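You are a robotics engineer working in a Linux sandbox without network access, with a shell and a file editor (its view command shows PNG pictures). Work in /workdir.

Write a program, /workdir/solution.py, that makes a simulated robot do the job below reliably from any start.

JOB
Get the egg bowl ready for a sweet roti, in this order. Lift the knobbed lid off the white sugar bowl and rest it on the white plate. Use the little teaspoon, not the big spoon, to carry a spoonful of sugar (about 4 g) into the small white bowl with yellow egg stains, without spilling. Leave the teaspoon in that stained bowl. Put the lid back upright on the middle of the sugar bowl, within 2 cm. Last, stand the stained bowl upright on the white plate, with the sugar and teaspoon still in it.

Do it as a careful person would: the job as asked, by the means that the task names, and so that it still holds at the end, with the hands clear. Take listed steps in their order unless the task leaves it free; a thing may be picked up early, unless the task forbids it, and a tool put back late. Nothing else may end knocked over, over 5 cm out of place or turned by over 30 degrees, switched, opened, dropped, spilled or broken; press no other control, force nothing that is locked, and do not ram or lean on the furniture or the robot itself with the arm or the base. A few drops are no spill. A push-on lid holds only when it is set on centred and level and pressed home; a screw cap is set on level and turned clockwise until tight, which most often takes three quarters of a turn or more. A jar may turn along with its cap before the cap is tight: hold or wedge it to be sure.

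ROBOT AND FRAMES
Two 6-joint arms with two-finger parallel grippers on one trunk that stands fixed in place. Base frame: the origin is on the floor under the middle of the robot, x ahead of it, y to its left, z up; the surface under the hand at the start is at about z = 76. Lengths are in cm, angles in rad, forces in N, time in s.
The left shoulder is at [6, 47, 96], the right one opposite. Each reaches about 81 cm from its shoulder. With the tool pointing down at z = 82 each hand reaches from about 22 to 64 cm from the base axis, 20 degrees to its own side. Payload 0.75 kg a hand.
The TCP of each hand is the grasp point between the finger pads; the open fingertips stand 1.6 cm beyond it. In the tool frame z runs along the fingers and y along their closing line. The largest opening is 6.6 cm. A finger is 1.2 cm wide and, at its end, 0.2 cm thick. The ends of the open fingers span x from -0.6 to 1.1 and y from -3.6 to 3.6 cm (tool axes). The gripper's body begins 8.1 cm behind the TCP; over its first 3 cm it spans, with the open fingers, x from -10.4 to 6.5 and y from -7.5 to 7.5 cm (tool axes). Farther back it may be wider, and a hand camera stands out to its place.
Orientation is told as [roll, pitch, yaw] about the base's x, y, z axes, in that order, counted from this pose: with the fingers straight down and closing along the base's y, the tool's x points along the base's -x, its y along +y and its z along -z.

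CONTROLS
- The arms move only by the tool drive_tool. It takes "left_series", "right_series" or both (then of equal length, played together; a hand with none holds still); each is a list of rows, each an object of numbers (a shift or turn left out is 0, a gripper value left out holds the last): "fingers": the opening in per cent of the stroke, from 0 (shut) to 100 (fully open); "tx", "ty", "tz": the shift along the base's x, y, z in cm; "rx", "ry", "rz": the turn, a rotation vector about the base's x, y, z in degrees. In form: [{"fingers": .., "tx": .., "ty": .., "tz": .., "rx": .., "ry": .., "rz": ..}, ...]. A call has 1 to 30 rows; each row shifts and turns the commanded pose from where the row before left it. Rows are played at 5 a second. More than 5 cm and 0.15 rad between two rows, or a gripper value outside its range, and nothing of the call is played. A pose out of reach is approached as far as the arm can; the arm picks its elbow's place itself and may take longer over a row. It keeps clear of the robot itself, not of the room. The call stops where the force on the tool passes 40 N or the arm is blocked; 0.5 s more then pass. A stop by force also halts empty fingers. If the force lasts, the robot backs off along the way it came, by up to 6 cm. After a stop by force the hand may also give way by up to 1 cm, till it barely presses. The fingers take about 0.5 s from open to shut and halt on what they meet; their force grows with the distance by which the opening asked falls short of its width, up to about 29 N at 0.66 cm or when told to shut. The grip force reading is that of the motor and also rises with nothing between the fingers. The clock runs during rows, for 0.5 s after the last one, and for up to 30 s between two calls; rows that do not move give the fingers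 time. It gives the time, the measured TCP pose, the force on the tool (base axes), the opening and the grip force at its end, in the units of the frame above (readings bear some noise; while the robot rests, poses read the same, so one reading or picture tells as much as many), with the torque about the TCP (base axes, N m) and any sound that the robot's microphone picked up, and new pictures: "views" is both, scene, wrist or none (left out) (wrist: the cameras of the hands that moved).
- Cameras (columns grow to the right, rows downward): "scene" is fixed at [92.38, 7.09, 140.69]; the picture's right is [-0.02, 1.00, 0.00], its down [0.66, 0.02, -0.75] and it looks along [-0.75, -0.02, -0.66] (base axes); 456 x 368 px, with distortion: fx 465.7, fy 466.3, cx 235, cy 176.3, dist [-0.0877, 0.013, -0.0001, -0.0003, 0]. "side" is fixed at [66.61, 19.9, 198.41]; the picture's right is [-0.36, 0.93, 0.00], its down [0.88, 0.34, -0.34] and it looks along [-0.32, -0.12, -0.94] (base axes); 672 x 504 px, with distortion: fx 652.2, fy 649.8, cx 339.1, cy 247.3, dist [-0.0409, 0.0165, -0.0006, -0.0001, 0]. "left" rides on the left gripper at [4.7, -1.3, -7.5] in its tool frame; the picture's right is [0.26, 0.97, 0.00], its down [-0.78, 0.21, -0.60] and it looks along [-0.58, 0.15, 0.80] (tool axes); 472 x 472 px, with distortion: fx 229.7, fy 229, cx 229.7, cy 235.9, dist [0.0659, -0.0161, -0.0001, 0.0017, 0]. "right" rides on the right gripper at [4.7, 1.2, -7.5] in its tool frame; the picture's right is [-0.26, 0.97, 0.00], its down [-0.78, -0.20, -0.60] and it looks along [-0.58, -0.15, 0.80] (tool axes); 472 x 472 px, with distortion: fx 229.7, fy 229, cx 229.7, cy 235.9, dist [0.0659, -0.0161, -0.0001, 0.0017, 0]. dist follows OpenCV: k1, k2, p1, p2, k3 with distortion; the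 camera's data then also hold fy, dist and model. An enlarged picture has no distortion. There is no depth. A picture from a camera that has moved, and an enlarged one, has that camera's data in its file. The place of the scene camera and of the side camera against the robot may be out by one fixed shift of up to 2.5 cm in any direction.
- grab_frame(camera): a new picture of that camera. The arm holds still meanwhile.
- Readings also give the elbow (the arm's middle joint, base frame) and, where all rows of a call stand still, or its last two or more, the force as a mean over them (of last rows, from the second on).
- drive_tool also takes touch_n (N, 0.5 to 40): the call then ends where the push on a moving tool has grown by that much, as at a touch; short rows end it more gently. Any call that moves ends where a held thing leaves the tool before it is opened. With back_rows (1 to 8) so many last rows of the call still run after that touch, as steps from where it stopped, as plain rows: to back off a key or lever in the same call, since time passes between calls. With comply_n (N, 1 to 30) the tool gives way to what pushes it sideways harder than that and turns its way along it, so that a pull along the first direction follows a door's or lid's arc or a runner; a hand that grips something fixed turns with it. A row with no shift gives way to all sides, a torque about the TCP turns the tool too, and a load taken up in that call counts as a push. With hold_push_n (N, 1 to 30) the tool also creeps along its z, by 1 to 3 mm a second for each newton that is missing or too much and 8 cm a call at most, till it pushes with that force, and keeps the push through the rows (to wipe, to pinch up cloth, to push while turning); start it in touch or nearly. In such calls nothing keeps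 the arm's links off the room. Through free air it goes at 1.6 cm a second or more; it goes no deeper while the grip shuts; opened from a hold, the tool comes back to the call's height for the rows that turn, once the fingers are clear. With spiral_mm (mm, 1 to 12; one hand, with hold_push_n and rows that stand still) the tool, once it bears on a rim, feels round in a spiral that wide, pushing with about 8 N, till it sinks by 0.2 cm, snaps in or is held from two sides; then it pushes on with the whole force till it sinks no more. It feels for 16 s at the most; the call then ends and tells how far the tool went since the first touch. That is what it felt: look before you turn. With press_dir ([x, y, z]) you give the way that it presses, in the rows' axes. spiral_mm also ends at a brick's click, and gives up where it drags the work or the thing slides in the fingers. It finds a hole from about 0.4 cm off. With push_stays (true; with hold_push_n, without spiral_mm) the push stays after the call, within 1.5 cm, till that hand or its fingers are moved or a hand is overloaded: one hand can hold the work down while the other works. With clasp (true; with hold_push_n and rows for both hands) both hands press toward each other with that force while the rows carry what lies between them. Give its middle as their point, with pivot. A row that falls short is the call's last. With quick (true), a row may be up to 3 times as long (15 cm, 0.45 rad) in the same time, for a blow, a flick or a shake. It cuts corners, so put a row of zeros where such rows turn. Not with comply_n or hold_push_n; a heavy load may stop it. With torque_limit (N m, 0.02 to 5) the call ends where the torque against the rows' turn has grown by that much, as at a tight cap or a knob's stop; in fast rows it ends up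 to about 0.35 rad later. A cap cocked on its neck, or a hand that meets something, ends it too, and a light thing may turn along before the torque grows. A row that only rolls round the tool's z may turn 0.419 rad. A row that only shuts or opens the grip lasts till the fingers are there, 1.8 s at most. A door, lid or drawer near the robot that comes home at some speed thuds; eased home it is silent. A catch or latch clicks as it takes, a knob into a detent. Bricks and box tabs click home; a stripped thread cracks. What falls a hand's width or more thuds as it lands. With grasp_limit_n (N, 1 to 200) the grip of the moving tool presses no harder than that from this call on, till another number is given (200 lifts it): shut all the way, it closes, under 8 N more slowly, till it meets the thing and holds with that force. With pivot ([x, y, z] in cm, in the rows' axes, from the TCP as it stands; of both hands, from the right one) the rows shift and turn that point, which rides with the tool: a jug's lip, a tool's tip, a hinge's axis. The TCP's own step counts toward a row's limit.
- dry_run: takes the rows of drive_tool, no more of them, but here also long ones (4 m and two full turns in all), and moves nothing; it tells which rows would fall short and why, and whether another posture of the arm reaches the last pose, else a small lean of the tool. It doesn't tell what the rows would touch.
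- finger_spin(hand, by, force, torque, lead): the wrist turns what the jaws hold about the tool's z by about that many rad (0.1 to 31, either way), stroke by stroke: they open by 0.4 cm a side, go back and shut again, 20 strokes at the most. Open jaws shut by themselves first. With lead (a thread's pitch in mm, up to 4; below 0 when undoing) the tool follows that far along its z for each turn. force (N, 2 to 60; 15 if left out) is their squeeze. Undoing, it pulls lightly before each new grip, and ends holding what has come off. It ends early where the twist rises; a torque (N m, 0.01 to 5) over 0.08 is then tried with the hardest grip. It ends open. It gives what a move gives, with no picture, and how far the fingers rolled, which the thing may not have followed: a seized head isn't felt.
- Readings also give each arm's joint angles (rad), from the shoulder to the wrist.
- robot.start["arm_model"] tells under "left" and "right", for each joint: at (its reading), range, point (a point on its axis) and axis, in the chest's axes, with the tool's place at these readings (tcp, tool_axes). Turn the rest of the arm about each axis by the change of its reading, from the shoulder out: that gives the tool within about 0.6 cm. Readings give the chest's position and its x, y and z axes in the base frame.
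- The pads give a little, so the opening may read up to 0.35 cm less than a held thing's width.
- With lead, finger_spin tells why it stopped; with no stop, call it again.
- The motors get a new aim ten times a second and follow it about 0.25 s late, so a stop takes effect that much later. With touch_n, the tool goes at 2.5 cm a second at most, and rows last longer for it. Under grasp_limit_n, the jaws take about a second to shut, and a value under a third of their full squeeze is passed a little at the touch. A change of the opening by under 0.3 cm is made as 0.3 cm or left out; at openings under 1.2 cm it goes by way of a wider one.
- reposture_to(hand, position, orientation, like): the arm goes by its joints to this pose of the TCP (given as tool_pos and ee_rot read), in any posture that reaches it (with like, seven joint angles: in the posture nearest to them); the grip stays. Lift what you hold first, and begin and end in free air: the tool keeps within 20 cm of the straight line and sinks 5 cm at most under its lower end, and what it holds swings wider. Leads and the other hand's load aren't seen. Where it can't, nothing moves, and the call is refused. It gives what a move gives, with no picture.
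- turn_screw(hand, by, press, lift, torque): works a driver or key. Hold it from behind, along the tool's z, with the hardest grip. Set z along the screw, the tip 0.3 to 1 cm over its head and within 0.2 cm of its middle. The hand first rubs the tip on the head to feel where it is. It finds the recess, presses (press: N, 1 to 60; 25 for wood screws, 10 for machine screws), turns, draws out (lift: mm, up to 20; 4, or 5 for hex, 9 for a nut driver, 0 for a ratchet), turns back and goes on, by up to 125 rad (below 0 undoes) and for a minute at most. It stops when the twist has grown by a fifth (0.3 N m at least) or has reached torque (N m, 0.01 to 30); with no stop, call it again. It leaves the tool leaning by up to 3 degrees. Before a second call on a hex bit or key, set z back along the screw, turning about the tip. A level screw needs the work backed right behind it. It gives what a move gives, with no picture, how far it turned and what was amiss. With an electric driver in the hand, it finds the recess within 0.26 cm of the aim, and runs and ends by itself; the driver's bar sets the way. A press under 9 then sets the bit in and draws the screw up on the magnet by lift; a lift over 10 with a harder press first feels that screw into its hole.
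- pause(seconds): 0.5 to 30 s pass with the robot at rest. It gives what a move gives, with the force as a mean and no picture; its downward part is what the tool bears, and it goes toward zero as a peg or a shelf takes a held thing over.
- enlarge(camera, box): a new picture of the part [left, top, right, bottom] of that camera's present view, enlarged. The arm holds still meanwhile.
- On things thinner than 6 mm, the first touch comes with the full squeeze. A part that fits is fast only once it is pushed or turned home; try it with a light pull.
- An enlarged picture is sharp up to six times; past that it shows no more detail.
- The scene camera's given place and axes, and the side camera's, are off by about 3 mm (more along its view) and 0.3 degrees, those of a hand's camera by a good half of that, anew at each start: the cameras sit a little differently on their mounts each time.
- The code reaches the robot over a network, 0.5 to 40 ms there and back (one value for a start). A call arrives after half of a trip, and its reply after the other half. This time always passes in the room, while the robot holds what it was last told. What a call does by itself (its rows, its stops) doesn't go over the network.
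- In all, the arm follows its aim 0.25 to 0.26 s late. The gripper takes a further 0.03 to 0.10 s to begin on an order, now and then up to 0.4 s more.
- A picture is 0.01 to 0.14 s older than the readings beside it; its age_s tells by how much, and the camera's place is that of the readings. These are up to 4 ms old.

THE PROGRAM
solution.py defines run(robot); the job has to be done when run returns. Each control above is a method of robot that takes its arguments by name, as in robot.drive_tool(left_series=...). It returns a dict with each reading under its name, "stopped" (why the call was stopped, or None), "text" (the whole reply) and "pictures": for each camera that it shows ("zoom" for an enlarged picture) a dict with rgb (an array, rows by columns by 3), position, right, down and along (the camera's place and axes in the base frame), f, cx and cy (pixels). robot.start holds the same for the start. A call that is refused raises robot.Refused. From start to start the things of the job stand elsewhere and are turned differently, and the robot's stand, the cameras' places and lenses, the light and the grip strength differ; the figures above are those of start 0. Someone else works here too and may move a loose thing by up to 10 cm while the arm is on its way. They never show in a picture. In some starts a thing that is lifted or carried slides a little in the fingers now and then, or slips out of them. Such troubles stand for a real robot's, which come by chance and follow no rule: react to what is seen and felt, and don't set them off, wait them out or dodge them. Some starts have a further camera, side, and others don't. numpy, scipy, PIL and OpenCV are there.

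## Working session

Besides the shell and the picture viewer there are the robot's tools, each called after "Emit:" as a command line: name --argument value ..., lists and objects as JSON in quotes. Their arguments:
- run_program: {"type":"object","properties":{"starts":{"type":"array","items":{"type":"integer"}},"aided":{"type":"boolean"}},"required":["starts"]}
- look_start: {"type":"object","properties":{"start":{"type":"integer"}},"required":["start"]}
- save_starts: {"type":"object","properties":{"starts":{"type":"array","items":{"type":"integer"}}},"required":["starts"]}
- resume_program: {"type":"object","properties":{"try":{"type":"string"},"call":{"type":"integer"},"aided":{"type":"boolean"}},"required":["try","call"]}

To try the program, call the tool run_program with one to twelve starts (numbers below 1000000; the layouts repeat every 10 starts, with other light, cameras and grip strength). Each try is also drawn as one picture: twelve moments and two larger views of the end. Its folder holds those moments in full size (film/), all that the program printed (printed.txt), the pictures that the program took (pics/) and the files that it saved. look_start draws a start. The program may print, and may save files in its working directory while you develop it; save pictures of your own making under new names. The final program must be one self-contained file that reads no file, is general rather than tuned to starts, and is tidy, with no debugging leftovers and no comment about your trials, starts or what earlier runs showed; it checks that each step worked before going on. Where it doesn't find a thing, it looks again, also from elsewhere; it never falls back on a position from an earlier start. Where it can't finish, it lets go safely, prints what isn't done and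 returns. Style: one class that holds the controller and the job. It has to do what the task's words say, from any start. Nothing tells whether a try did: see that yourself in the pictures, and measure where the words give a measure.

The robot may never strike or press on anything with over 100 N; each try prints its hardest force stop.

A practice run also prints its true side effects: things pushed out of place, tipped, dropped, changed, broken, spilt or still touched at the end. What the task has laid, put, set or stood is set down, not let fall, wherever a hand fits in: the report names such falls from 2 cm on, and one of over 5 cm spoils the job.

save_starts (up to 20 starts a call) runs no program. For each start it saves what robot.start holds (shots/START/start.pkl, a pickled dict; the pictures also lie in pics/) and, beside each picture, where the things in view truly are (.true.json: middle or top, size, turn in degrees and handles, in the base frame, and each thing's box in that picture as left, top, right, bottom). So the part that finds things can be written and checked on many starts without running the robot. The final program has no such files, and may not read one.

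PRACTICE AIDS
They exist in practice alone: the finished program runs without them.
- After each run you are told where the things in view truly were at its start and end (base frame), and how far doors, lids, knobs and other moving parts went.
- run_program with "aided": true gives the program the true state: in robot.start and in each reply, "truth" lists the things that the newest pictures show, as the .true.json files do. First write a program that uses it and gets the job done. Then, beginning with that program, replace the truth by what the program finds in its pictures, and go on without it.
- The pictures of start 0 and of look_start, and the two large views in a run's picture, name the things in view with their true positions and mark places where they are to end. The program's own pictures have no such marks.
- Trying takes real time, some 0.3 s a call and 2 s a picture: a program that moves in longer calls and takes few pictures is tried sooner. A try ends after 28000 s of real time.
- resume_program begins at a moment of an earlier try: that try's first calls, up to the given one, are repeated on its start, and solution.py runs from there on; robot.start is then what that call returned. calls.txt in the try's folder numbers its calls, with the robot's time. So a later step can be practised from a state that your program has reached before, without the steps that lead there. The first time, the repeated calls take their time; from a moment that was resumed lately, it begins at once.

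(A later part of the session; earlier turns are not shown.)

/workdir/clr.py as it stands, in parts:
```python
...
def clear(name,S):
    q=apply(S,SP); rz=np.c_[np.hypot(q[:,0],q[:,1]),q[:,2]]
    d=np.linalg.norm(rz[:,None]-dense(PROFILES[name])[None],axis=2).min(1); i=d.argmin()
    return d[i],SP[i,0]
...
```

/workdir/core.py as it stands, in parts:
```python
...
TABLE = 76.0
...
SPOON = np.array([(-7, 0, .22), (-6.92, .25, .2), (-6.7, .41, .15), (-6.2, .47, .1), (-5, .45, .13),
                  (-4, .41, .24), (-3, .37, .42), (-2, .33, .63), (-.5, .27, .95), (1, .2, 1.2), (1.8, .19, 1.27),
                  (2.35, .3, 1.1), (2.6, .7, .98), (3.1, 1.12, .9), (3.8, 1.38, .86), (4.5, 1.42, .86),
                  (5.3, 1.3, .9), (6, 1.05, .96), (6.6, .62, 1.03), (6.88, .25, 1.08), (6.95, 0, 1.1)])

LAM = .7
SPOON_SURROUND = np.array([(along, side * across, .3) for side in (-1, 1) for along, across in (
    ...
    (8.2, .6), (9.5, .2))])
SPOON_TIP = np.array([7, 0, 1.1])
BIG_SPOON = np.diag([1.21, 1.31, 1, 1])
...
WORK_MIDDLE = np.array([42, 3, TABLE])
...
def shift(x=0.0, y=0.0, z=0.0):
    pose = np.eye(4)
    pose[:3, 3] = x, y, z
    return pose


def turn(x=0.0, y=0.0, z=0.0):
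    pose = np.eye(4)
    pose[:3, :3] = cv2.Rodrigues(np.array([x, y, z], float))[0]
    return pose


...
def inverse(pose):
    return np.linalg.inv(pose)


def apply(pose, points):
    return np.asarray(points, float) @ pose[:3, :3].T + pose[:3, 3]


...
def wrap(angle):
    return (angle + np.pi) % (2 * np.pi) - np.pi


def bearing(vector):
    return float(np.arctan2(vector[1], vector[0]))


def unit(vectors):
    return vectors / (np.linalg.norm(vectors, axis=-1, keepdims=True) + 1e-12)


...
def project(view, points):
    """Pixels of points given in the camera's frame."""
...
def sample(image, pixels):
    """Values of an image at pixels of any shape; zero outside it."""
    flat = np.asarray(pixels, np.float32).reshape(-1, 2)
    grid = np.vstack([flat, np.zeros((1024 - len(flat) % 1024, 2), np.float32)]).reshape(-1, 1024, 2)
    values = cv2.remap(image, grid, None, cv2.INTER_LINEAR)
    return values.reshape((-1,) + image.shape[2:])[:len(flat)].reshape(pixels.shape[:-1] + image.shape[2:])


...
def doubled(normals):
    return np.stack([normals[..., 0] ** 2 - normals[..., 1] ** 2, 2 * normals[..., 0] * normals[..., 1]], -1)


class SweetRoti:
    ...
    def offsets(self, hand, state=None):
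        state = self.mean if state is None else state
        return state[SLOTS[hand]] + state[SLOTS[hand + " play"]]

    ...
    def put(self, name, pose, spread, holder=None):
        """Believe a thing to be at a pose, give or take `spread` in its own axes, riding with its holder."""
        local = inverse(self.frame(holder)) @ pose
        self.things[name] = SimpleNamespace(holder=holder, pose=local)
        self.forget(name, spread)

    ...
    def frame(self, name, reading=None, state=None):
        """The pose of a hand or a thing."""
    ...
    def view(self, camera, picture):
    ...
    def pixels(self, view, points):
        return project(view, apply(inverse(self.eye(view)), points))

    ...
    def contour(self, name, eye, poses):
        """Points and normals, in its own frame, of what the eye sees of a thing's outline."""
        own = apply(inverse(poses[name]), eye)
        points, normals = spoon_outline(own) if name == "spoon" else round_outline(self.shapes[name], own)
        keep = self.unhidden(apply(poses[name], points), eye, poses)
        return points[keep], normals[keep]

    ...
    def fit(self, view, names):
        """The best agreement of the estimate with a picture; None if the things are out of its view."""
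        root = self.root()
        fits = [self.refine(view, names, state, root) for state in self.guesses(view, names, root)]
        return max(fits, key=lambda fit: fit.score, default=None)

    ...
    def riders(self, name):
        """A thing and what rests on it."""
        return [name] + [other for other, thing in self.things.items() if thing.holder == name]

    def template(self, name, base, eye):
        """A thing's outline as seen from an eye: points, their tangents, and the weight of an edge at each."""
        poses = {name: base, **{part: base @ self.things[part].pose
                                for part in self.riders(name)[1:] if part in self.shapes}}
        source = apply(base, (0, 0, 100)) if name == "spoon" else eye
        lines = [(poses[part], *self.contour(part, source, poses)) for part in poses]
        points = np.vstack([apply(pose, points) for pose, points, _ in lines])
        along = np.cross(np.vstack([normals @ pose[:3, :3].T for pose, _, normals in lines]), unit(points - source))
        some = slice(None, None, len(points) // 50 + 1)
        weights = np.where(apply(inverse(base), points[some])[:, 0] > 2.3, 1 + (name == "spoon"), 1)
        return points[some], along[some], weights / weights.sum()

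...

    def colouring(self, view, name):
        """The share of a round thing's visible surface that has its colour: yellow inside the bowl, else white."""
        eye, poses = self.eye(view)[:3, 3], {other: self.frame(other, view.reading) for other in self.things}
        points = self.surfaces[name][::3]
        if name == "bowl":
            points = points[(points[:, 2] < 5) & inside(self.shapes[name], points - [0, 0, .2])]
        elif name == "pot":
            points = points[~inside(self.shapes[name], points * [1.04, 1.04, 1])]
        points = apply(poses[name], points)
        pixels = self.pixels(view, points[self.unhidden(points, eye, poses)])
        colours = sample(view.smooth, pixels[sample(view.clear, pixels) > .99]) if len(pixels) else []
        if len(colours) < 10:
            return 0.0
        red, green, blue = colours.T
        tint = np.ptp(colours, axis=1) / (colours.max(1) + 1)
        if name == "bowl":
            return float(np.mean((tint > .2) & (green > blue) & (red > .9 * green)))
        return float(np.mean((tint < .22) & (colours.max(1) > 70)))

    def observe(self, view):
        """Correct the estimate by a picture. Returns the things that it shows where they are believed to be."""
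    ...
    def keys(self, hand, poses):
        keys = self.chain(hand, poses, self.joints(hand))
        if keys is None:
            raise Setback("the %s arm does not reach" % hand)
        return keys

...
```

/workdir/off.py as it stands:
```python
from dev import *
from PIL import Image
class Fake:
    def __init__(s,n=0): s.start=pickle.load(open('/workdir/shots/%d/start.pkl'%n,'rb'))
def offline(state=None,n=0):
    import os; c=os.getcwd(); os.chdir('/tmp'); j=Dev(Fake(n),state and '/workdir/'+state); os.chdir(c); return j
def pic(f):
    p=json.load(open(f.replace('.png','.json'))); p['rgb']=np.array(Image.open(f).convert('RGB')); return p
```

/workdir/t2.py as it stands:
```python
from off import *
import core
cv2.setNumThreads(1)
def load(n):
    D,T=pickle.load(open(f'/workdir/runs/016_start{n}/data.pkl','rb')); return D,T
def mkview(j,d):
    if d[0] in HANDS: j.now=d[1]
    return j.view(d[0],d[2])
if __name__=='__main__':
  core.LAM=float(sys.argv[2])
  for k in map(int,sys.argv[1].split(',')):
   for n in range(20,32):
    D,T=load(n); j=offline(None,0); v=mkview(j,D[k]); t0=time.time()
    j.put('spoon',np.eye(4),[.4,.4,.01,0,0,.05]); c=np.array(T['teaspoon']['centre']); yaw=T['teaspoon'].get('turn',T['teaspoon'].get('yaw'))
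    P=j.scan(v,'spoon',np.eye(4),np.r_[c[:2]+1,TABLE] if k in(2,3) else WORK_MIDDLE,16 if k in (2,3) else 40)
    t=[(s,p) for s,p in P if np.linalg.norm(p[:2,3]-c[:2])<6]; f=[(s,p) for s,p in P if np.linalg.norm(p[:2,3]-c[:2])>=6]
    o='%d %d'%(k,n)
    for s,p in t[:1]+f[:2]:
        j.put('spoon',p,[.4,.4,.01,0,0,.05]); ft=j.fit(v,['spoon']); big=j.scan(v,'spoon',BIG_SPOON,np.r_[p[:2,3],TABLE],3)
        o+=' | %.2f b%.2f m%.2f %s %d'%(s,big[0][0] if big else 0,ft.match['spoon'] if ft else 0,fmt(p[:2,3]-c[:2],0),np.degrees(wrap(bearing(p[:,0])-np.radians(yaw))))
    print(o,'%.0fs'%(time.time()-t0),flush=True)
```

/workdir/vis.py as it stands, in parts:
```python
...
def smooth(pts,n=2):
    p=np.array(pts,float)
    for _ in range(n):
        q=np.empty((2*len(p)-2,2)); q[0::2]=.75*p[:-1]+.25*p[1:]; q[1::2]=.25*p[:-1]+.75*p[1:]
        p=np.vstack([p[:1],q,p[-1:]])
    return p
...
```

View /workdir/pics/a.png

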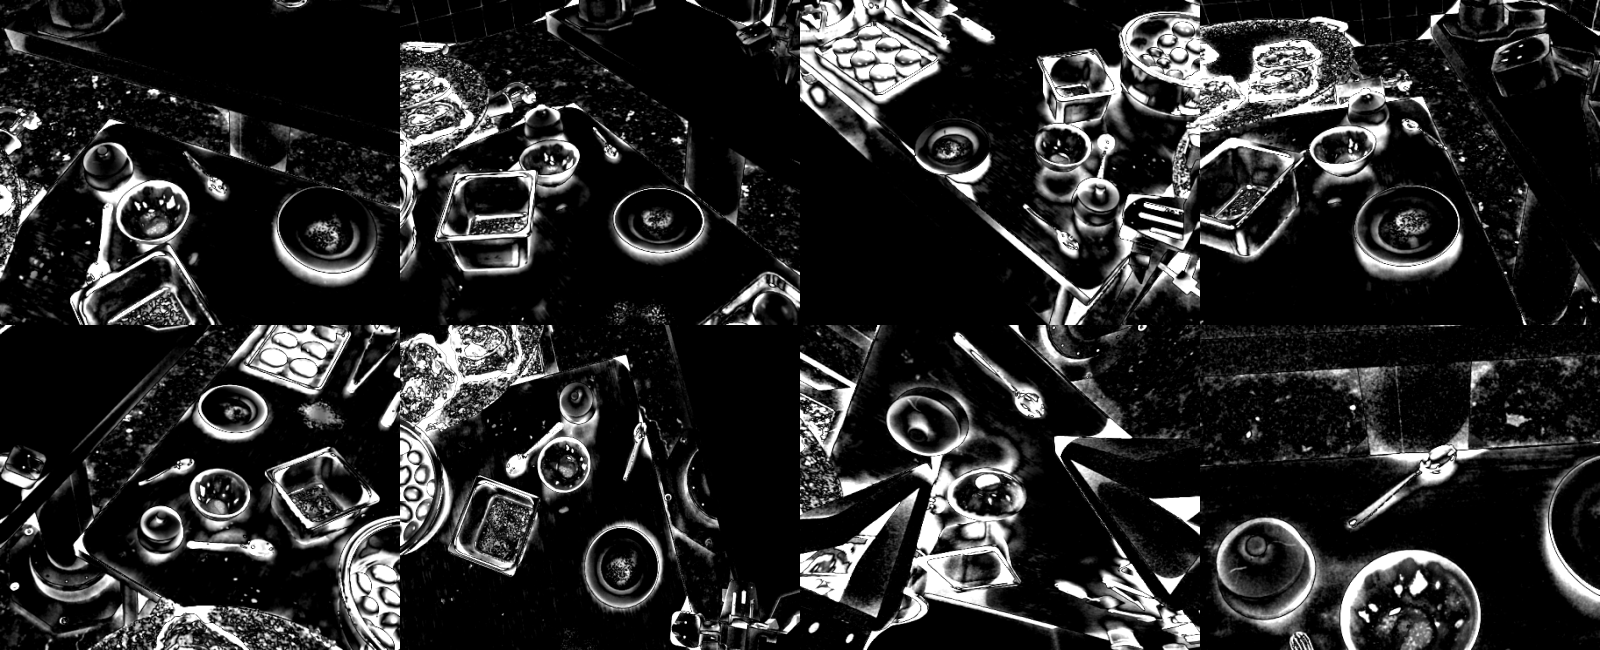

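```bash
cd /workdir && cat > t3.py <<'EOF'
from t2 import *
BODY=np.array([(u,0,np.interp(u,SPOON[:,0],SPOON[:,2])) for u in np.linspace(-6.6,2,12)]+[(u,v,.8) for u,w in((3.3,.6),(4.4,.9),(5.5,.7)) for v in(-w,0,w)]+[(6.4,0,1)])
def sur(g): return np.array([(u,s*(np.interp(u,SPOON[:,0],SPOON[:,1])+g),np.interp(u,SPOON[:,0],SPOON[:,2])*.7) for s in(-1,1) for u in(-6.5,-4.5,-2.5,-.5,1.3,3,4.5,6)]+[(-7-g,0,.2),(-8-g,0,.2),(7+g,0,1),(8+g,0,1)])
def maps(v,sc,var):
    im=v.image.astype(np.uint8); B=cv2.medianBlur(im,int(2.8*sc)*2+1).astype(np.float32); g=v.image.mean(2); b=B.mean(2)
    d=np.abs(g-b)/(.2*b+12)
    tab=(B.max(2)>70)&(np.ptp(B,axis=2)<.25*B.max(2))
    s1=max(.6,.06*sc); hf=np.abs(cv2.GaussianBlur(g,(0,0),s1)-cv2.GaussianBlur(g,(0,0),s1+.25*sc))/(.06*b+4)
    bl=lambda x:cv2.GaussianBlur(x,(0,0),max(.5,.12*sc))
    f={0:bl(np.clip(d,0,1)),1:np.clip(bl(hf),0,1),2:np.sqrt(bl(np.clip(d,0,1))*np.clip(bl(hf),0,1)),3:np.minimum(bl(np.clip(d*1.5,0,1)),np.clip(bl(hf),0,1))}[var]
    return (f*tab*v.clear).astype(np.float32),f.astype(np.float32),tab
def scan(j,v,base,middle,reach,M,g):
    eye=j.eye(v); back,size=inverse(eye),np.array(v.clear.shape[::-1]); yaws=np.arange(0,2*np.pi,np.pi/36); turns=np.array([turn(z=y)[:3,:3].T for y in yaws])
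    steps=np.linspace(-2,2,15)[1:]-1/7; offsets=np.stack(np.meshgrid(steps,steps),-1).reshape(-1,2).astype(np.float32); cells=np.arange(-4*np.ceil(reach/4-.5),reach+2,4); found=[]; S=sur(g)
    def swept(points):
        px=project(v,apply(back,points)); ways=np.array([(project(v,apply(back,points+.01*a))-px)*100 for a in np.eye(3)[:2]],np.float32); return px.astype(np.float32)+np.tensordot(offsets,ways,1)
    for cell in (middle+[x,y,0] for x in cells for y in cells if np.hypot(x,y)<reach+2):
        if apply(back,cell)[2]<3 or sample(M[0],project(v,apply(back,cell+np.c_[offsets*1.3,np.ones(len(offsets))]))).max()<.3: continue
        a=sample(M[0],swept(apply(base,BODY)@turns+cell)); b=sample(M[1],swept(apply(base,S)@turns+cell))
        h,w=a[...,:12].mean(2),a[...,12:].mean(2)
        score=(h+w+np.minimum(h,w))/3-.5*(b.mean(2)+np.sqrt((b*b).mean(2)))
        best,yaw=np.unravel_index(score.argmax(),score.shape); found.append((score[best,yaw],shift(*cell+[*offsets[best],0])@turn(z=yaws[yaw])@base))
    return sorted(found,key=lambda i:-i[0])
if __name__=='__main__':
 for var,g in eval(sys.argv[2]):
  for k in map(int,sys.argv[1].split(',')):
   o='v%d g%.1f k%d'%(var,g,k); t0=time.time()
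   for n in range(20,32):
    D,T=load(n); j=offline(None,0); v=mkview(j,D[k]); c=np.array(T['teaspoon']['centre']); cb=np.array(T.get('steel spoon',{'centre':np.array(T['sugar bowl']['centre'])+[12.4,6.2,0]})['centre']); yaw=T['teaspoon']['yaw']
    sc=v.focal[0]/np.linalg.norm(j.eye(v)[:3,3]-WORK_MIDDLE); M=maps(v,sc,var)
    P=scan(j,v,np.eye(4),np.r_[c[:2]+1,TABLE] if k in(2,3) else WORK_MIDDLE,16 if k in (2,3) else 36,M,g)
    t=[s for s,p in P if np.linalg.norm(p[:2,3]-c[:2])<5 and abs(wrap(bearing(p[:,0])-np.radians(yaw)))<.3]; f=[s for s,p in P if np.linalg.norm(p[:2,3]-c[:2])>=8 and np.linalg.norm(p[:2,3]-cb[:2])>=8]
    o+=' %2.0f/%2.0f'%(100*max(t,default=0),100*max(f,default=0))
   print(o,'%.0fs'%(time.time()-t0),flush=True)
EOF
(python t3.py 0,5 "[(0,1),(1,1),(2,1),(3,1)]" > /tmp/a.txt &  python t3.py 1,2 "[(0,1),(1,1),(2,1),(3,1)]" > /tmp/b.txt; wait); cat /tmp/a.txt /tmp/b.txt | sort -k3,3 -s
```

```text
v0 g1.0 k0 58/41 60/55 67/41 50/55 60/60 33/48 71/44 42/56 47/49 51/40 69/58 78/37 37s
v1 g1.0 k0 64/60 82/63 82/51 61/65 77/60 64/57 86/51 55/71 34/48 62/46 81/57 84/60 45s
v2 g1.0 k0 61/48 71/56 74/36 53/56 66/56 53/50 79/45 51/61  0/43 53/35 73/60 81/45 36s
v3 g1.0 k0 62/48 72/56 74/39 53/55 70/56 59/52 81/44 53/63  0/42 54/35 75/65 81/43 30s
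v0 g1.0 k1 76/50 74/52 63/54 55/53 57/41 73/55 72/54 50/46 48/41 52/61 71/53 77/46 41s
v1 g1.0 k1 81/60 84/66 85/57 54/72 69/61 64/57 79/64 56/68 64/53 67/62 82/74 82/54 51s
v2 g1.0 k1 76/53 80/59 70/57 54/60 59/51 64/55 76/59 59/58 55/45 56/64 76/62 77/44 41s
v3 g1.0 k1 77/56 78/59 71/58 52/60 60/54 61/57 74/59 62/58 56/46 61/65 75/61 78/46 41s
v0 g1.0 k2 65/45 62/43 70/36 49/53 60/51 28/54 72/41 45/44 44/42 54/36 74/40 80/38 15s
v1 g1.0 k2 78/45 84/52 75/42 57/61 74/53 70/49 77/47 57/43 49/48 60/44 75/57 80/41 18s
v2 g1.0 k2 71/42 70/39 71/33 51/46 63/38 57/40 73/37 48/39 52/36 50/34 71/43 78/32 14s
v3 g1.0 k2 72/42 71/37 69/38 51/48 64/35 63/38 74/37 49/38 53/41 51/33 72/47 77/33 17s
v0 g1.0 k5 27/53 30/50 75/49 48/47 55/51  0/49 41/44 66/49 47/49 42/50 11/53 39/48 31s
v1 g1.0 k5 23/51 34/53 84/54 72/52 73/53  0/60 28/54 75/43 70/53 49/50 19/50  0/55 34s
v2 g1.0 k5 11/45 28/47 79/46 59/51 63/49  0/49 35/47 66/44 58/48 41/44  0/45  0/51 29s
v3 g1.0 k5 23/50 29/55 77/50 59/53 58/52  0/52 36/53 66/45 58/50 41/49  0/49  0/56 8s
```

```bash
cd /workdir && cat > t4.py <<'EOF'
from t3 import *
import t3
def maps2(v,sc):
    im=v.image.astype(np.uint8); B=cv2.medianBlur(im,int(2.8*sc)*2+1).astype(np.float32); g=v.image.mean(2); b=B.mean(2)
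    d=np.abs(g-b)/(.2*b+12)
    tab=(B.max(2)>70)&(np.ptp(B,axis=2)<.25*B.max(2))
    s1=max(.6,.06*sc); hf=np.abs(cv2.GaussianBlur(g,(0,0),s1)-cv2.GaussianBlur(g,(0,0),s1+.25*sc))/(.06*b+4)
    bl=lambda x:cv2.GaussianBlur(x,(0,0),max(.5,.12*sc))
    h=np.clip(bl(hf),0,1); d=bl(np.clip(d,0,1)); S=v.smooth; grey=np.clip(2-np.ptp(S,axis=2)/(.2*S.max(2)+8),0,1)
    return ((.7*h+.3*d)*v.clear*grey).astype(np.float32),np.maximum((h+d)/2,.45*~tab).astype(np.float32),tab
if __name__=='__main__':
 ims=[]
 for k in map(int,sys.argv[1].split(',')):
   o='k%d'%k; o2='  '; t0=time.time()
   for n in range(20,32):
    D,T=load(n); j=offline(None,0); v=mkview(j,D[k]); c=np.array(T['teaspoon']['centre']); cb=np.array(T['sugar bowl']['centre'])+[12.4,6.2,0]; yaw=T['teaspoon']['yaw']
    sc=v.focal[0]/np.linalg.norm(j.eye(v)[:3,3]-WORK_MIDDLE); M=maps2(v,sc)
    P=scan(j,v,np.eye(4),np.r_[c[:2]+1,TABLE] if k in(2,3) else WORK_MIDDLE,16 if k in (2,3) else 36,M,1)
    t=[(s,p) for s,p in P if np.linalg.norm(p[:2,3]-c[:2])<5 and abs(wrap(bearing(p[:,0])-np.radians(yaw)))<.3]; f=[(s,p) for s,p in P if np.linalg.norm(p[:2,3]-c[:2])>=8 and np.linalg.norm(p[:2,3]-cb[:2])>=8]
    def m(s,p):
        j.put('spoon',p,[.4,.4,.01,0,0,.05]); ft=j.fit(v,['spoon']); return s+(ft.match['spoon'] if ft else 0)
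    o+=' %3.0f/%3.0f'%(100*(t[0][0] if t else 0),100*f[0][0]); F=[m(*x) for x in f[:5]]; o2+=' %3.0f/%3.0f'%(100*(m(*t[0]) if t else 0),100*max(F))
    im=v.image[...,::-1].astype(np.uint8).copy(); p=f[int(np.argmax(F))][1]; u=j.pixels(v,apply(p,BODY))
    for x in u: cv2.circle(im,tuple(x.astype(int)),1,(0,0,255),-1)
    ims.append(cv2.resize(cv2.getRectSubPix(im,(int(20*sc),int(20*sc)),tuple(u.mean(0))),(130,130)))
   print(o,'%.0fs'%(time.time()-t0));print(o2,flush=True)
 cv2.imwrite('pics/f%s.png'%sys.argv[1][0],np.vstack([np.hstack(ims[i:i+12]) for i in range(0,len(ims),12)]))
EOF
(python t4.py 0,2,5 > /tmp/a.txt &  python t4.py 1,3,4 > /tmp/b.txt; wait); cat /tmp/a.txt /tmp/b.txt; python -c "
import cv2,numpy as np; cv2.imwrite('pics/a.png',np.vstack([cv2.imread('pics/f0.png'),cv2.imread('pics/f1.png')]))"
```

```text
k0  63/ 52  75/ 56  78/ 44  59/ 54  68/ 53  51/ 45  80/ 43  55/ 55   0/ 46  55/ 50  73/ 52  82/ 50 75s
   108/107 140/119 111/ 89 122/109 108/ 94  93/115 110/ 87 104/114   0/ 97 110/102 140/ 99 157/110
k2  74/ 42  75/ 46  74/ 43  54/ 50  65/ 47  56/ 43  75/ 44  54/ 47  54/ 44  54/ 49  71/ 44  78/ 41 37s
   129/ 75 133/ 87 128/ 76 109/ 85 125/ 98 120/ 81 118/ 85 116/ 88 117/ 84 109/ 80 121/ 85 140/ 79
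k5  16/ 46  23/ 48  82/ 46  56/ 50  69/ 47   0/ 47  35/ 46  64/ 44  59/ 48  40/ 42   0/ 45   0/ 48 55s
    39/ 84  69/100 132/ 85 107/ 99 121/103   0/ 88  82/ 81 117/ 88 121/ 92 104/ 93   0/ 80   0/ 99
k1  77/ 51  81/ 61  76/ 54  54/ 63  64/ 53  64/ 51  77/ 58  56/ 53  58/ 47  59/ 58  78/ 58  78/ 47 75s
   141/108 144/116 140/110 120/119 122/ 86 132/106 137/115 113/114 115/ 91 123/114 143/109 143/ 90
k3  71/ 53  79/ 41  74/ 62  53/ 47  58/ 53  66/ 65  67/ 45  56/ 51  59/ 49  66/ 43  79/ 45  67/ 51 44s
   127/ 99 142/ 83 137/115 125/ 89 131/ 89 140/113 113/ 72 119/ 81 125/ 77 123/ 85 137/ 87 142/ 90
k4  80/ 41  74/ 40 -12/ 43  58/ 38   0/ 44  70/ 42  65/ 40  57/ 37   0/ 37  50/ 37  81/ 40  67/ 40 50s
   133/ 91 127/ 88  17/ 86 123/ 87   0/ 89 121/ 84 122/ 85 109/ 84   0/ 92  97/ 89 140/ 85 106/ 83
```

View /workdir/pics/a.png

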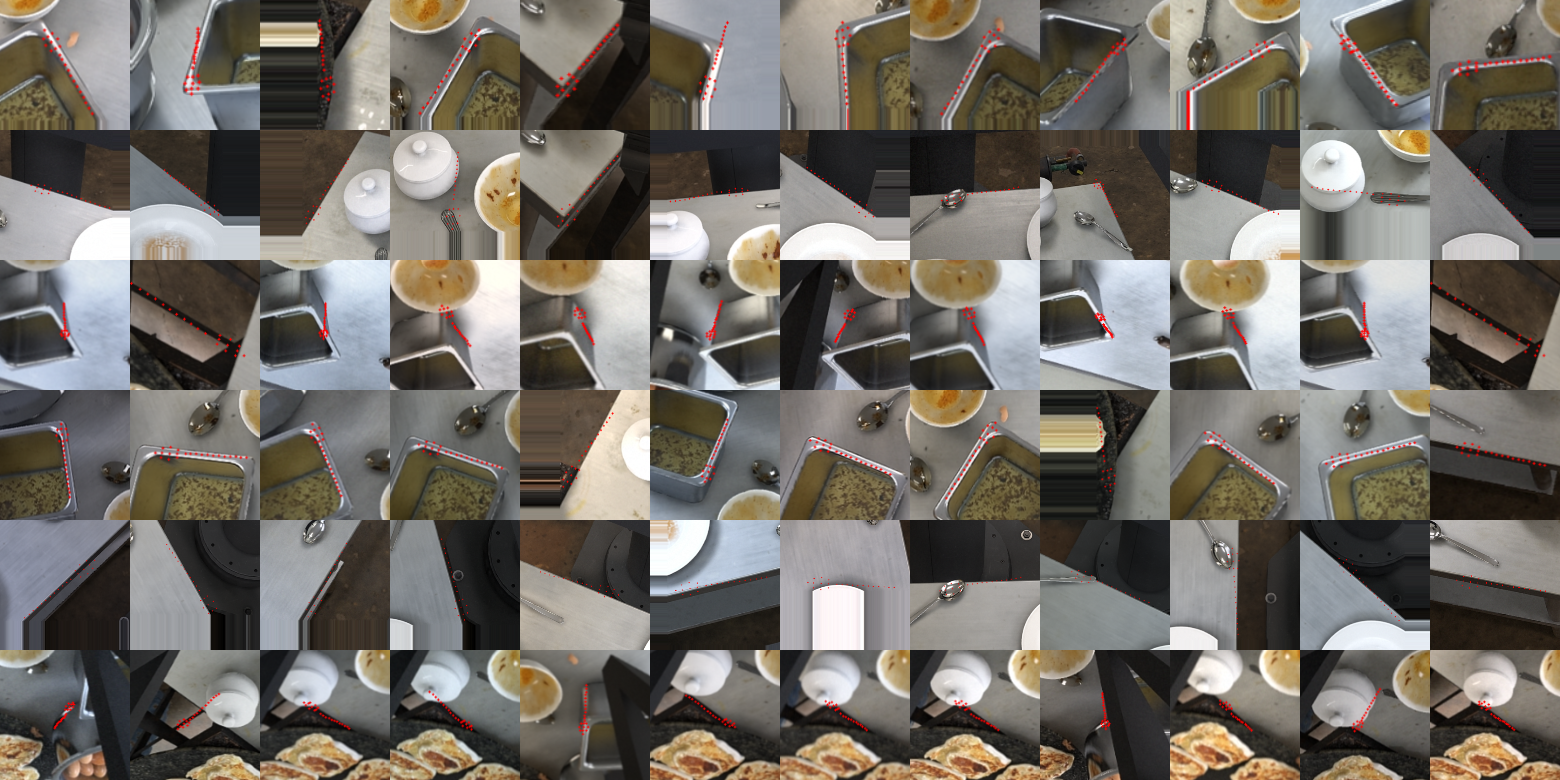

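```bash
cd /workdir && python - <<'EOF'
s=open('t3.py').read()
s=s.replace("score=(h+w+np.minimum(h,w))/3-.5*(b.mean(2)+np.sqrt((b*b).mean(2)))",
"score=(h+w+np.minimum(h,w))/3-1.25+np.minimum(b[...,:8].mean(2),b[...,8:16].mean(2))+.25*b[...,16:].mean(2)")
open('t3.py','w').write(s)
s=open('t4.py').read()
s=s.replace("np.maximum((h+d)/2,.45*~tab).astype(np.float32)","((1-.4*(h+d))*grey*np.clip(S.max(2)/20-3,0,1)).astype(np.float32)")
open('t4.py','w').write(s)
EOF
(python t4.py 0,2,5 > /tmp/a.txt &  python t4.py 1,3,4 > /tmp/b.txt; wait); cat /tmp/a.txt /tmp/b.txt; python -c "
import cv2,numpy as np; cv2.imwrite('pics/a.png',np.vstack([cv2.imread('pics/f0.png'),cv2.imread('pics/f1.png')]))"
```

```text
k0  63/ 38  76/ 54  78/ 37  38/ 49  68/ 33  50/ 40  80/ 40  39/ 41   0/ 40  50/ 37  70/ 47  82/ 39 77s
   108/ 71 141/ 94 112/ 73 101/ 90 108/ 88  92/ 81 110/ 76  86/ 84   0/ 85 108/ 69 139/ 96 157/ 74
k2  74/ 38  75/ 42  74/ 37  32/ 38  66/ 25  57/ 36  74/ 39  40/ 38  44/ 40  47/ 33  71/ 45  79/ 27 32s
   129/ 67 133/ 70 128/ 69  87/ 71 126/ 62 118/ 68 117/ 70 102/ 73 107/ 74 104/ 63 123/ 89 141/ 61
k5   0/ 39 -10/ 46  76/ 37  24/ 39  46/ 45   0/ 46  35/ 32  51/ 36  45/ 39  43/ 33   0/ 38 -14/ 46 55s
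     0/ 86  54/ 89 125/ 88  94/ 85  98/101   0/ 87  66/ 89 101/ 87 102/ 91 106/ 89   0/ 76  52/ 89
k1  74/ 39  80/ 39  75/ 39  31/ 42  62/ 56  65/ 39  76/ 41  38/ 41  56/ 47  57/ 41  78/ 44  76/ 46 78s
   138/ 71 143/ 74 140/ 69  97/ 84 121/ 88 133/ 72 135/ 80  95/ 81 113/ 79 121/ 97 142/ 93 141/ 87
k3  70/ 41  78/ 36  73/ 37  32/ 38  56/ 43  64/ 49  65/ 31  34/ 39  54/ 42  61/ 40  79/ 45  68/ 41 41s
   124/ 69 141/ 72 136/ 64 107/ 65 130/ 71 138/ 88 110/ 70 102/ 69 120/ 67 118/ 66 138/ 66 143/ 64
k4  79/ 39  76/ 37   0/ 32  40/ 37   0/ 36  53/ 41  66/ 35  18/ 36   0/ 37  31/ 34  80/ 36  69/ 34 48s
   131/ 94 129/ 82   0/ 72 104/ 74   0/ 72 105/ 81 123/ 69  70/ 75   0/ 70  81/ 68 133/ 83 108/ 77
```

View /workdir/pics/a.png

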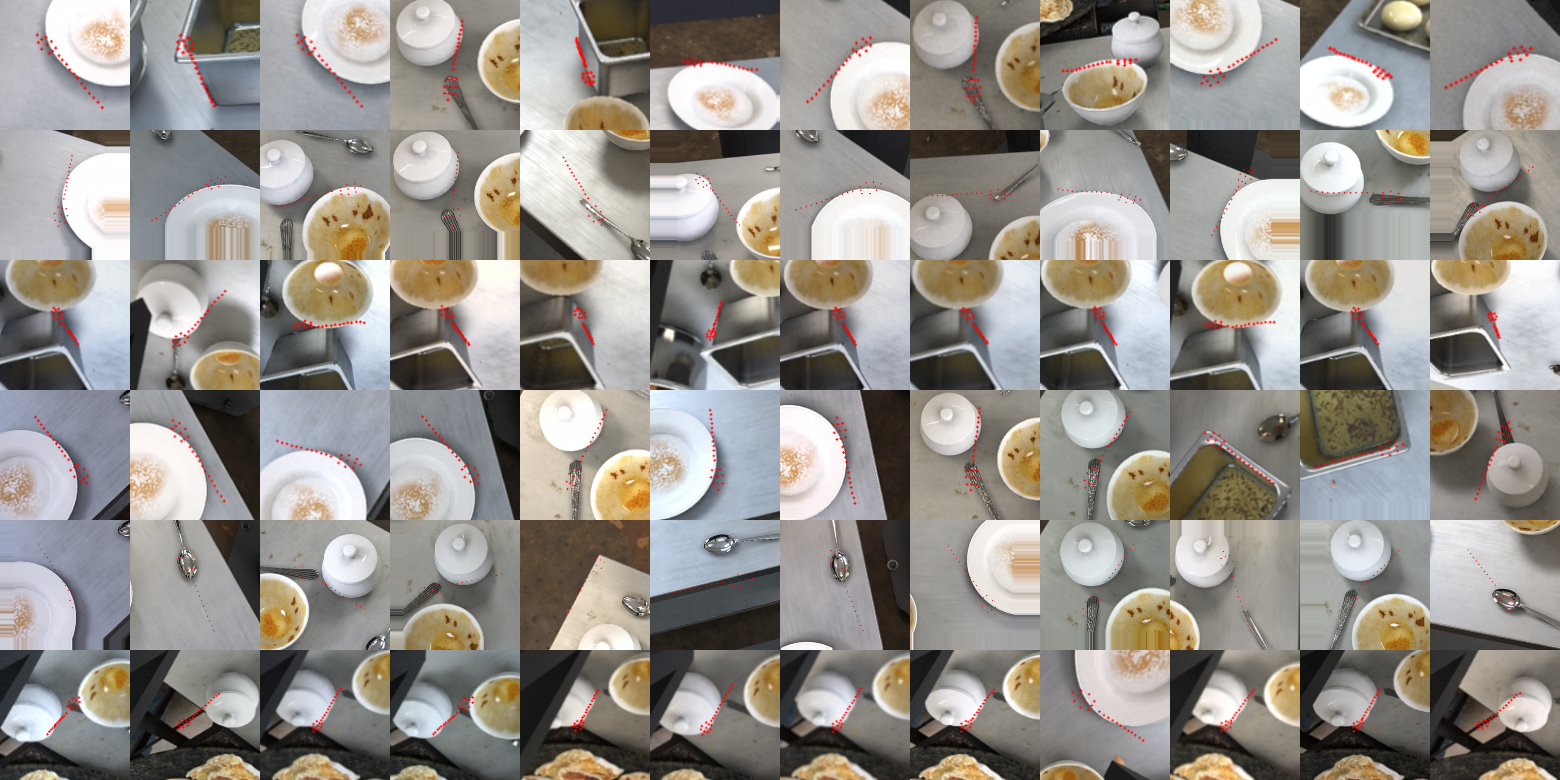

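```bash
cd /workdir && python - <<'EOF'
s=open('core.py').read()
old=s[s.index("    def template(self"):s.index("    def colouring(self")]
new='''    def edge_rating(self, view, name, base):
        """Rates places by how well a thing's outline lies on edges there."""
        poses = {name: base, **{part: base @ self.things[part].pose
                                for part in self.riders(name)[1:] if part in self.shapes}}

        def rate(eye, swept):
            eye = apply(base, (0, 0, 100)) if name == "spoon" else eye
            lines = [(poses[part], *self.contour(part, eye, poses)) for part in poses]
            points = np.vstack([apply(pose, points) for pose, points, _ in lines])
            along = np.cross(np.vstack([normals @ pose[:3, :3].T for pose, _, normals in lines]), unit(points - eye))
            some = slice(None, None, len(points) // 50 + 1)
            pixels = swept(points[some])
            tangents = unit(swept(points[some] + .1 * along[some])[0] - pixels[0])
            return -np.einsum("oypk,ypk->oy", sample(view.wide_edges, pixels), doubled(tangents)) / pixels.shape[2]
        return rate

    def steel_rating(self, view, base, middle):
        """Rates places by how much a spoon there would be glinting steel with bare table on both sides."""
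        scale = view.focal[0] / max(np.linalg.norm(self.eye(view)[:3, 3] - middle), 15)
        grey = view.image.mean(2)
        ground = cv2.medianBlur(grey.astype(np.uint8), int(2.8 * scale) * 2 + 1).astype(np.float32)
        fine, coarse = (cv2.GaussianBlur(grey, (0, 0), max(.6, .06 * scale) + more) for more in (0, .25 * scale))
        glint, contrast = (np.clip(cv2.GaussianBlur(image, (0, 0), max(.5, .12 * scale)), 0, 1) for image in (
            np.abs(fine - coarse) / (.06 * ground + 4), np.minimum(np.abs(grey - ground) / (.2 * ground + 12), 1)))
        neutral = np.clip(2 - np.ptp(view.smooth, axis=2) / (.2 * view.smooth.max(2) + 8), 0, 1) * view.clear
        for name in self.things.keys() & self.shapes.keys():
            seen = apply(inverse(self.eye(view)) @ self.frame(name, view.reading), self.surfaces[name][::5] * 1.04)
            if seen[:, 2].min() > 2:
                cv2.fillConvexPoly(neutral, cv2.convexHull(np.round(project(view, seen)).astype(np.int32)), 0)
        steel = (.7 * glint + .3 * contrast) * neutral
        bare = (1 - .4 * (glint + contrast)) * neutral * np.clip(view.smooth.max(2) / 20 - 3, 0, 1)

        def rate(_, swept):
            handle, bowl = (sample(steel, swept(apply(base, part))).mean(2) for part in (SPOON_SPINE, SPOON_HOLLOW))
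            left, right, ends = (sample(bare, swept(apply(base, part))) for part in SPOON_SURROUND)
            sides = np.minimum(left.mean(2), right.mean(2))
            return ((handle + bowl + np.minimum(handle, bowl)) / 3 + .6 * sides + .25 * ends.mean(2) - .85
                    + .4 * np.minimum(sides / .65, 1) - .4)
        return rate

    def scan(self, view, name, base, middle, reach):
        """The places within `reach` of a middle that suit a thing posed there as `base`, the best first."""
        eye = self.eye(view)
        back, size = inverse(eye), np.array(view.clear.shape[::-1])
        yaws = np.arange(0, 2 * np.pi, np.pi / 36) if name == "spoon" else [0.0]
        turns = np.array([turn(z=yaw)[:3, :3].T for yaw in yaws])
        steps = np.linspace(-2, 2, 15)[1:] - 1 / 7
        offsets = np.stack(np.meshgrid(steps, steps), -1).reshape(-1, 2).astype(np.float32)
        cells = np.arange(-4 * np.ceil(reach / 4 - .5), reach + 2, 4)
        lying_spoon = name == "spoon" and base[2, 2] > .99
        rate = self.steel_rating(view, base, middle) if lying_spoon else self.edge_rating(view, name, base)

        def swept(cell, points):
            """The pixels of points under every offset and yaw round a cell."""
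            pixels, *beside = (project(view, apply(back, points @ turns + cell + way)) for way in (0, *np.eye(3)[:2]))
            return pixels.astype(np.float32) + np.tensordot(offsets, (beside - pixels).astype(np.float32), 1)

        found = []
        for cell in (middle + [x, y, 0] for x in cells for y in cells if np.hypot(x, y) < reach + 2):
            centre = apply(back, cell)
            if centre[2] > 3 and (np.abs(project(view, centre) - size / 2) < .6 * size).all():
                score = rate(eye[:3, 3] - cell, partial(swept, cell))
                best, yaw = np.unravel_index(score.argmax(), score.shape)
                found.append((score[best, yaw], shift(*cell + [*offsets[best], 0]) @ turn(z=yaws[yaw]) @ base))
        places = []
        for score, pose in sorted(found, key=lambda item: -item[0]):
            if all(np.abs(pose - other).max() > .8 for _, other in places):
                places.append((score, pose))
        return places

'''
s=s.replace(old,new)
old=s[s.index("LAM = .7"):s.index("SPOON_TIP = np")]
s=s.replace(old,'''SPOON_SPINE = np.array([(u, 0, np.interp(u, SPOON[:, 0], SPOON[:, 2])) for u in np.linspace(-6.6, 2, 12)])
SPOON_HOLLOW = np.array([(u, side * v, .8) for u, v in ((3.3, .6), (4.4, .9), (5.5, .7), (6.4, .2)) for side in (-1, 0, 1)])
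SPOON_SURROUND = [SPOON[[2, 5, 6, 8, 9, 13, 15, 17]] * [1, side, .7] + [0, side, 0] for side in (-1, 1)] + [
    np.array([(-9, 0, .2), (-8, 0, .2), (8, 0, 1), (9, 0, 1)])]
''')
open('core.py','w').write(s)
EOF
cat > t5.py <<'EOF'
from t2 import *
for k in map(int,sys.argv[1].split(',')):
   o=['k%d tea  '%k,'   false','   big  ']; t0=time.time()
   for n in range(20,32):
    D,T=load(n); j=offline(None,0); j.save=lambda *a:None; j.log=lambda *a:None; c=np.array(T['teaspoon']['centre']); cb=np.array(T['sugar bowl']['centre'])+[12.4,6.2,0]; yaw=T['teaspoon']['yaw']
    for nm in('bowl','pot','plate'): j.put(nm,shift(*T[NAME[nm]]['centre'][:2],TABLE),[.1,.1,.01,0,0,0])
    j.put('lid',j.frame('pot'),[.05,.05,0,0,0,0],'pot')
    v=mkview(j,D[k%2 if k<4 else k]); j.observe(v); v=mkview(j,D[k])
    j.put('spoon',np.eye(4),[.4,.4,.01,0,0,.05])
    P=j.scan(v,'spoon',np.eye(4),WORK_MIDDLE,36)
    t=[(s,p) for s,p in P if np.linalg.norm(p[:2,3]-c[:2])<5 and abs(wrap(bearing(p[:,0])-np.radians(yaw)))<.3]; f=[(s,p) for s,p in P if np.linalg.norm(p[:2,3]-c[:2])>=8 and np.linalg.norm(p[:2,3]-cb[:2])>=8]; b=[(s,p) for s,p in P if np.linalg.norm(p[:2,3]-cb[:2])<8]
    def m(s,p,big=True):
        j.put('spoon',p,[.4,.4,.01,0,0,.05]); ft=j.fit(v,['spoon']); B=j.scan(v,'spoon',BIG_SPOON,np.r_[p[:2,3],TABLE],3) if big else []
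        return s,ft.match['spoon'] if ft else 0,B[0][0]-s if B else 0
    g=lambda r:' %3.0f+%2.0f(%3.0f)'%tuple(100*np.array(r))
    for i,r in enumerate((m(*t[0]) if t else (0,0,0),max([m(*x,False) for x in f[:4]],key=sum),max([m(*x) for x in b[:2]],key=lambda r:r[0]+r[1],default=(0,0,0)))): o[i]+=g(r)
   print('\n'.join(o),'%.0fs'%(time.time()-t0),flush=True)
EOF
(python t5.py 0,2,5 > /tmp/a.txt &  python t5.py 1,3,4 > /tmp/b.txt; wait); cat /tmp/a.txt /tmp/b.txt
```

```text
k0 tea    67+52(-15)  79+67(-13)  84+60(-18)  52+66(-13)  74+74( -8)  63+49( -9)  82+64(-19)  49+59(-11)  56+54(  1)  60+55(-13)  82+69(-13)  88+75(-14)
   false  38+46(  0)  65+36(  0)  31+31(  0)  28+39(  0)  48+39(  0)  32+46(  0)  32+40(  0)  17+35(  0)  38+35(  0)  22+35(  0)  46+46(  0)  36+36(  0)
   big    50+52(  3)  32+38(-12)  52+55( -3)  54+47( -7)  32+61(  9)  43+49( -8)  40+39(-14)  47+47( -8)  26+25(  9)  54+52(  2)  58+52(  9)  30+47(  2) 45s
k2 tea    77+53(-17)  79+57( -9)  81+52(-13)  45+56( -9)  74+60( -4)  71+69( -9)  80+57(-19)  50+61( -9)  60+62( -6)  58+55(-13)  81+57(-14)  84+63(-14)
   false  40+24(  0)  38+20(  0)  36+25(  0)  20+50(  0)  23+46(  0)  21+25(  0)  26+38(  0)  18+22(  0)   7+32(  0)  21+33(  0)  24+37(  0)  37+28(  0)
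   big   -18+30( -3) -34+39( 14) -27+30( 18) -30+28( 19)  11+16( -8)  12+19(-29) -66+25( 10) -61+32( 44) -71+19( 24)  12+39(-17)  38+38(-35) -42+30(  7) 36s
k5 tea     0+ 0(  0)   0+ 0(  0)  74+52(-16)  39+38( -7)  52+37(-11) -84+51( 56)  35+48(-11)  57+48(-18)  52+53(-20)  37+64(-13)   0+ 0(  0)   0+ 0(  0)
   false  37+39(  0)  48+38(  0)  33+46(  0)  39+38(  0)  52+40(  0)  57+39(  0)  36+44(  0)  38+35(  0)  44+45(  0)  37+39(  0)  41+46(  0)  53+31(  0)
   big    -3+18( -4)  30+57( -4)   5+21(-11)   6+24( -8)  13+17( -7)  51+59( -2)  -2+26(-10)  -5+19( -5)   5+24(-12)  -4+25(-10)  -2+19( -6)  43+55(-12) 46s
k1 tea    81+65(-13)  84+65( -9)  81+69(-10)  43+40(-13)  70+56( -9)  73+69( -9)  80+59(-12)  48+56(-16)  60+60(-22)  65+65(-20)  82+63(-14)  82+65( -9)
   false  35+34(  0)  40+53(  0)  34+39(  0)  51+57(  0)  47+35(  0)  39+33(  0)  42+55(  0)  43+30(  0)  40+23(  0)  49+53(  0)  56+52(  0)  34+33(  0)
   big    17+29( -1)  38+35(  4)  22+25( -0)  49+35(  0)  60+38(-17)  19+26( -2)  56+49(  2)  62+55(  3)  50+49( -1)  46+48( -1)  55+43(  1)  45+46( -2) 50s
k3 tea    76+55( -9)  83+63( -9)  79+63( -8)  44+75(-14)  67+74(-10)  76+73(-11)  73+51(-10)  45+69(-13)  59+69(-24)  69+56(-19)  83+56(-12)  74+75( -4)
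   false  26+34(  0)  34+32(  0)  33+33(  0)  22+18(  0)  48+38(  0)  51+45(  0)  30+40(  0)  19+25(  0)  19+30(  0)  15+21(  0)  34+26(  0)  34+28(  0)
   big   -57+23( 35) -11+30( -6)  13+18(-10) -22+30( 12)  -4+15(  5) -57+ 8( 37) -32+48( 12) -57+19( 47) -11+12( -2)  20+46(-19)  33+40(-19)  -3+24( -8) 38s
k4 tea    80+52(-23)  77+62(-23)   0+ 0(  0)  49+64(-12)   0+ 0(  0)  54+47(-13)  63+56(-15)  26+51(-15)   0+ 0(  0)  53+48(-30)  83+52(-23)  69+62(-16)
   false  35+29(  0)  26+32(  0)   9+29(  0)  20+17(  0)  35+49(  0)  15+34(  0)   8+34(  0)  11+41(  0)   9+25(  0)  16+33(  0)  36+26(  0)  25+37(  0)
   big    11+31( -2)   9+20(  4)   9+27( -3)   8+29( -1)   2+ 9(  3)   9+ 9( -3)   9+29( -4)  10+34( -1)   9+19( -3)   7+27( -1)  10+19( -2)  15+15( -7) 44s
```

```bash
cd /workdir && python - <<'EOF'
s=open('t5.py').read()
s=s.replace("return s,ft.match['spoon'] if ft else 0,B[0][0]-s if B else 0","""mt=ft.match['spoon'] if ft else 0; mb=0
        for _,q in B[:2]:
            j.put('spoon',q,[.6,.4,.01,0,0,.05]); fb=j.fit(v,['spoon']); mb=max(mb,fb.match['spoon'] if fb else 0)
        return s,mt,mb-mt if B else 0""")
open('t5.py','w').write(s)
EOF
(python t5.py 0,2 > /tmp/a.txt &  python t5.py 1,3 > /tmp/b.txt; wait); cat /tmp/a.txt /tmp/b.txt | grep -v false;  python -c "
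import pickle;print(pickle.load(open('runs/016_start20/data.pkl','rb'))[1]['steel spoon'])"
```

```text
k0 tea    67+52( -9)  79+67(-21)  84+60(-14)  52+66(-13)  74+74(-25)  63+49( -9)  82+64(-23)  49+59(-12)  56+54( -7)  60+55( -4)  82+69(-16)  88+75(-17)
   big    50+52(  8)  32+38( -8)  52+55( 12)  54+47( 20)  32+61( 14)  43+49(  9)  40+39( 19)  47+47( 12)  26+25(  8)  54+52( 18)  58+52( 16)  30+47( 18) 67s
k2 tea    77+53(  2)  79+57( -7)  81+52( -5)  45+56(-10)  74+60(-16)  71+69(-19)  80+57(-11)  50+61(-12)  60+62(-14)  58+55( -9)  81+57(-16)  84+63(-15)
   big   -18+30(  5) -34+39(-13) -27+30( -2) -30+28(  1)  11+16(  8)  12+19(  3) -66+25(  3) -61+32(  5) -71+19(  4)  12+39(  6)  38+38( 31) -42+30(  3) 58s
k1 tea    81+65(-15)  84+65(-17)  81+69(-16)  43+40(  4)  70+56(-10)  73+69(-11)  80+59(-15)  48+56( -3)  60+60( -7)  65+65(-17)  82+63( -9)  82+65(-16)
   big    17+29(  1)  38+35( 23)  22+25(  3)  49+35( 32)  60+38( 22)  19+26(  3)  56+49( 13)  62+55(  8)  50+49(  9)  46+48( 15)  55+43( 12)  45+46( 30) 69s
k3 tea    76+55(-10)  83+63(-15)  79+63(-13)  44+75(-29)  67+74(-28)  76+73(-17)  73+51( -3)  45+69(-17)  59+69(-20)  69+56(-10)  83+56(-10)  74+75(-24)
   big   -57+23(  2) -11+30( -4)  13+18(  2) -22+30(-12)  -4+15( 16) -57+ 8( 10) -32+48(-19) -57+19(  7) -11+12(  9)  20+46( -3)  33+40( 22)  -3+24(  5) 56s
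{'name': 'steel spoon', 'centre': [55.4, -8.8, 76.7], 'size': [17.0, 3.8, 1.4], 'yaw': 27.0, 'tilt': 0, 'foot_top_z': [76.0, 77.4]}
```

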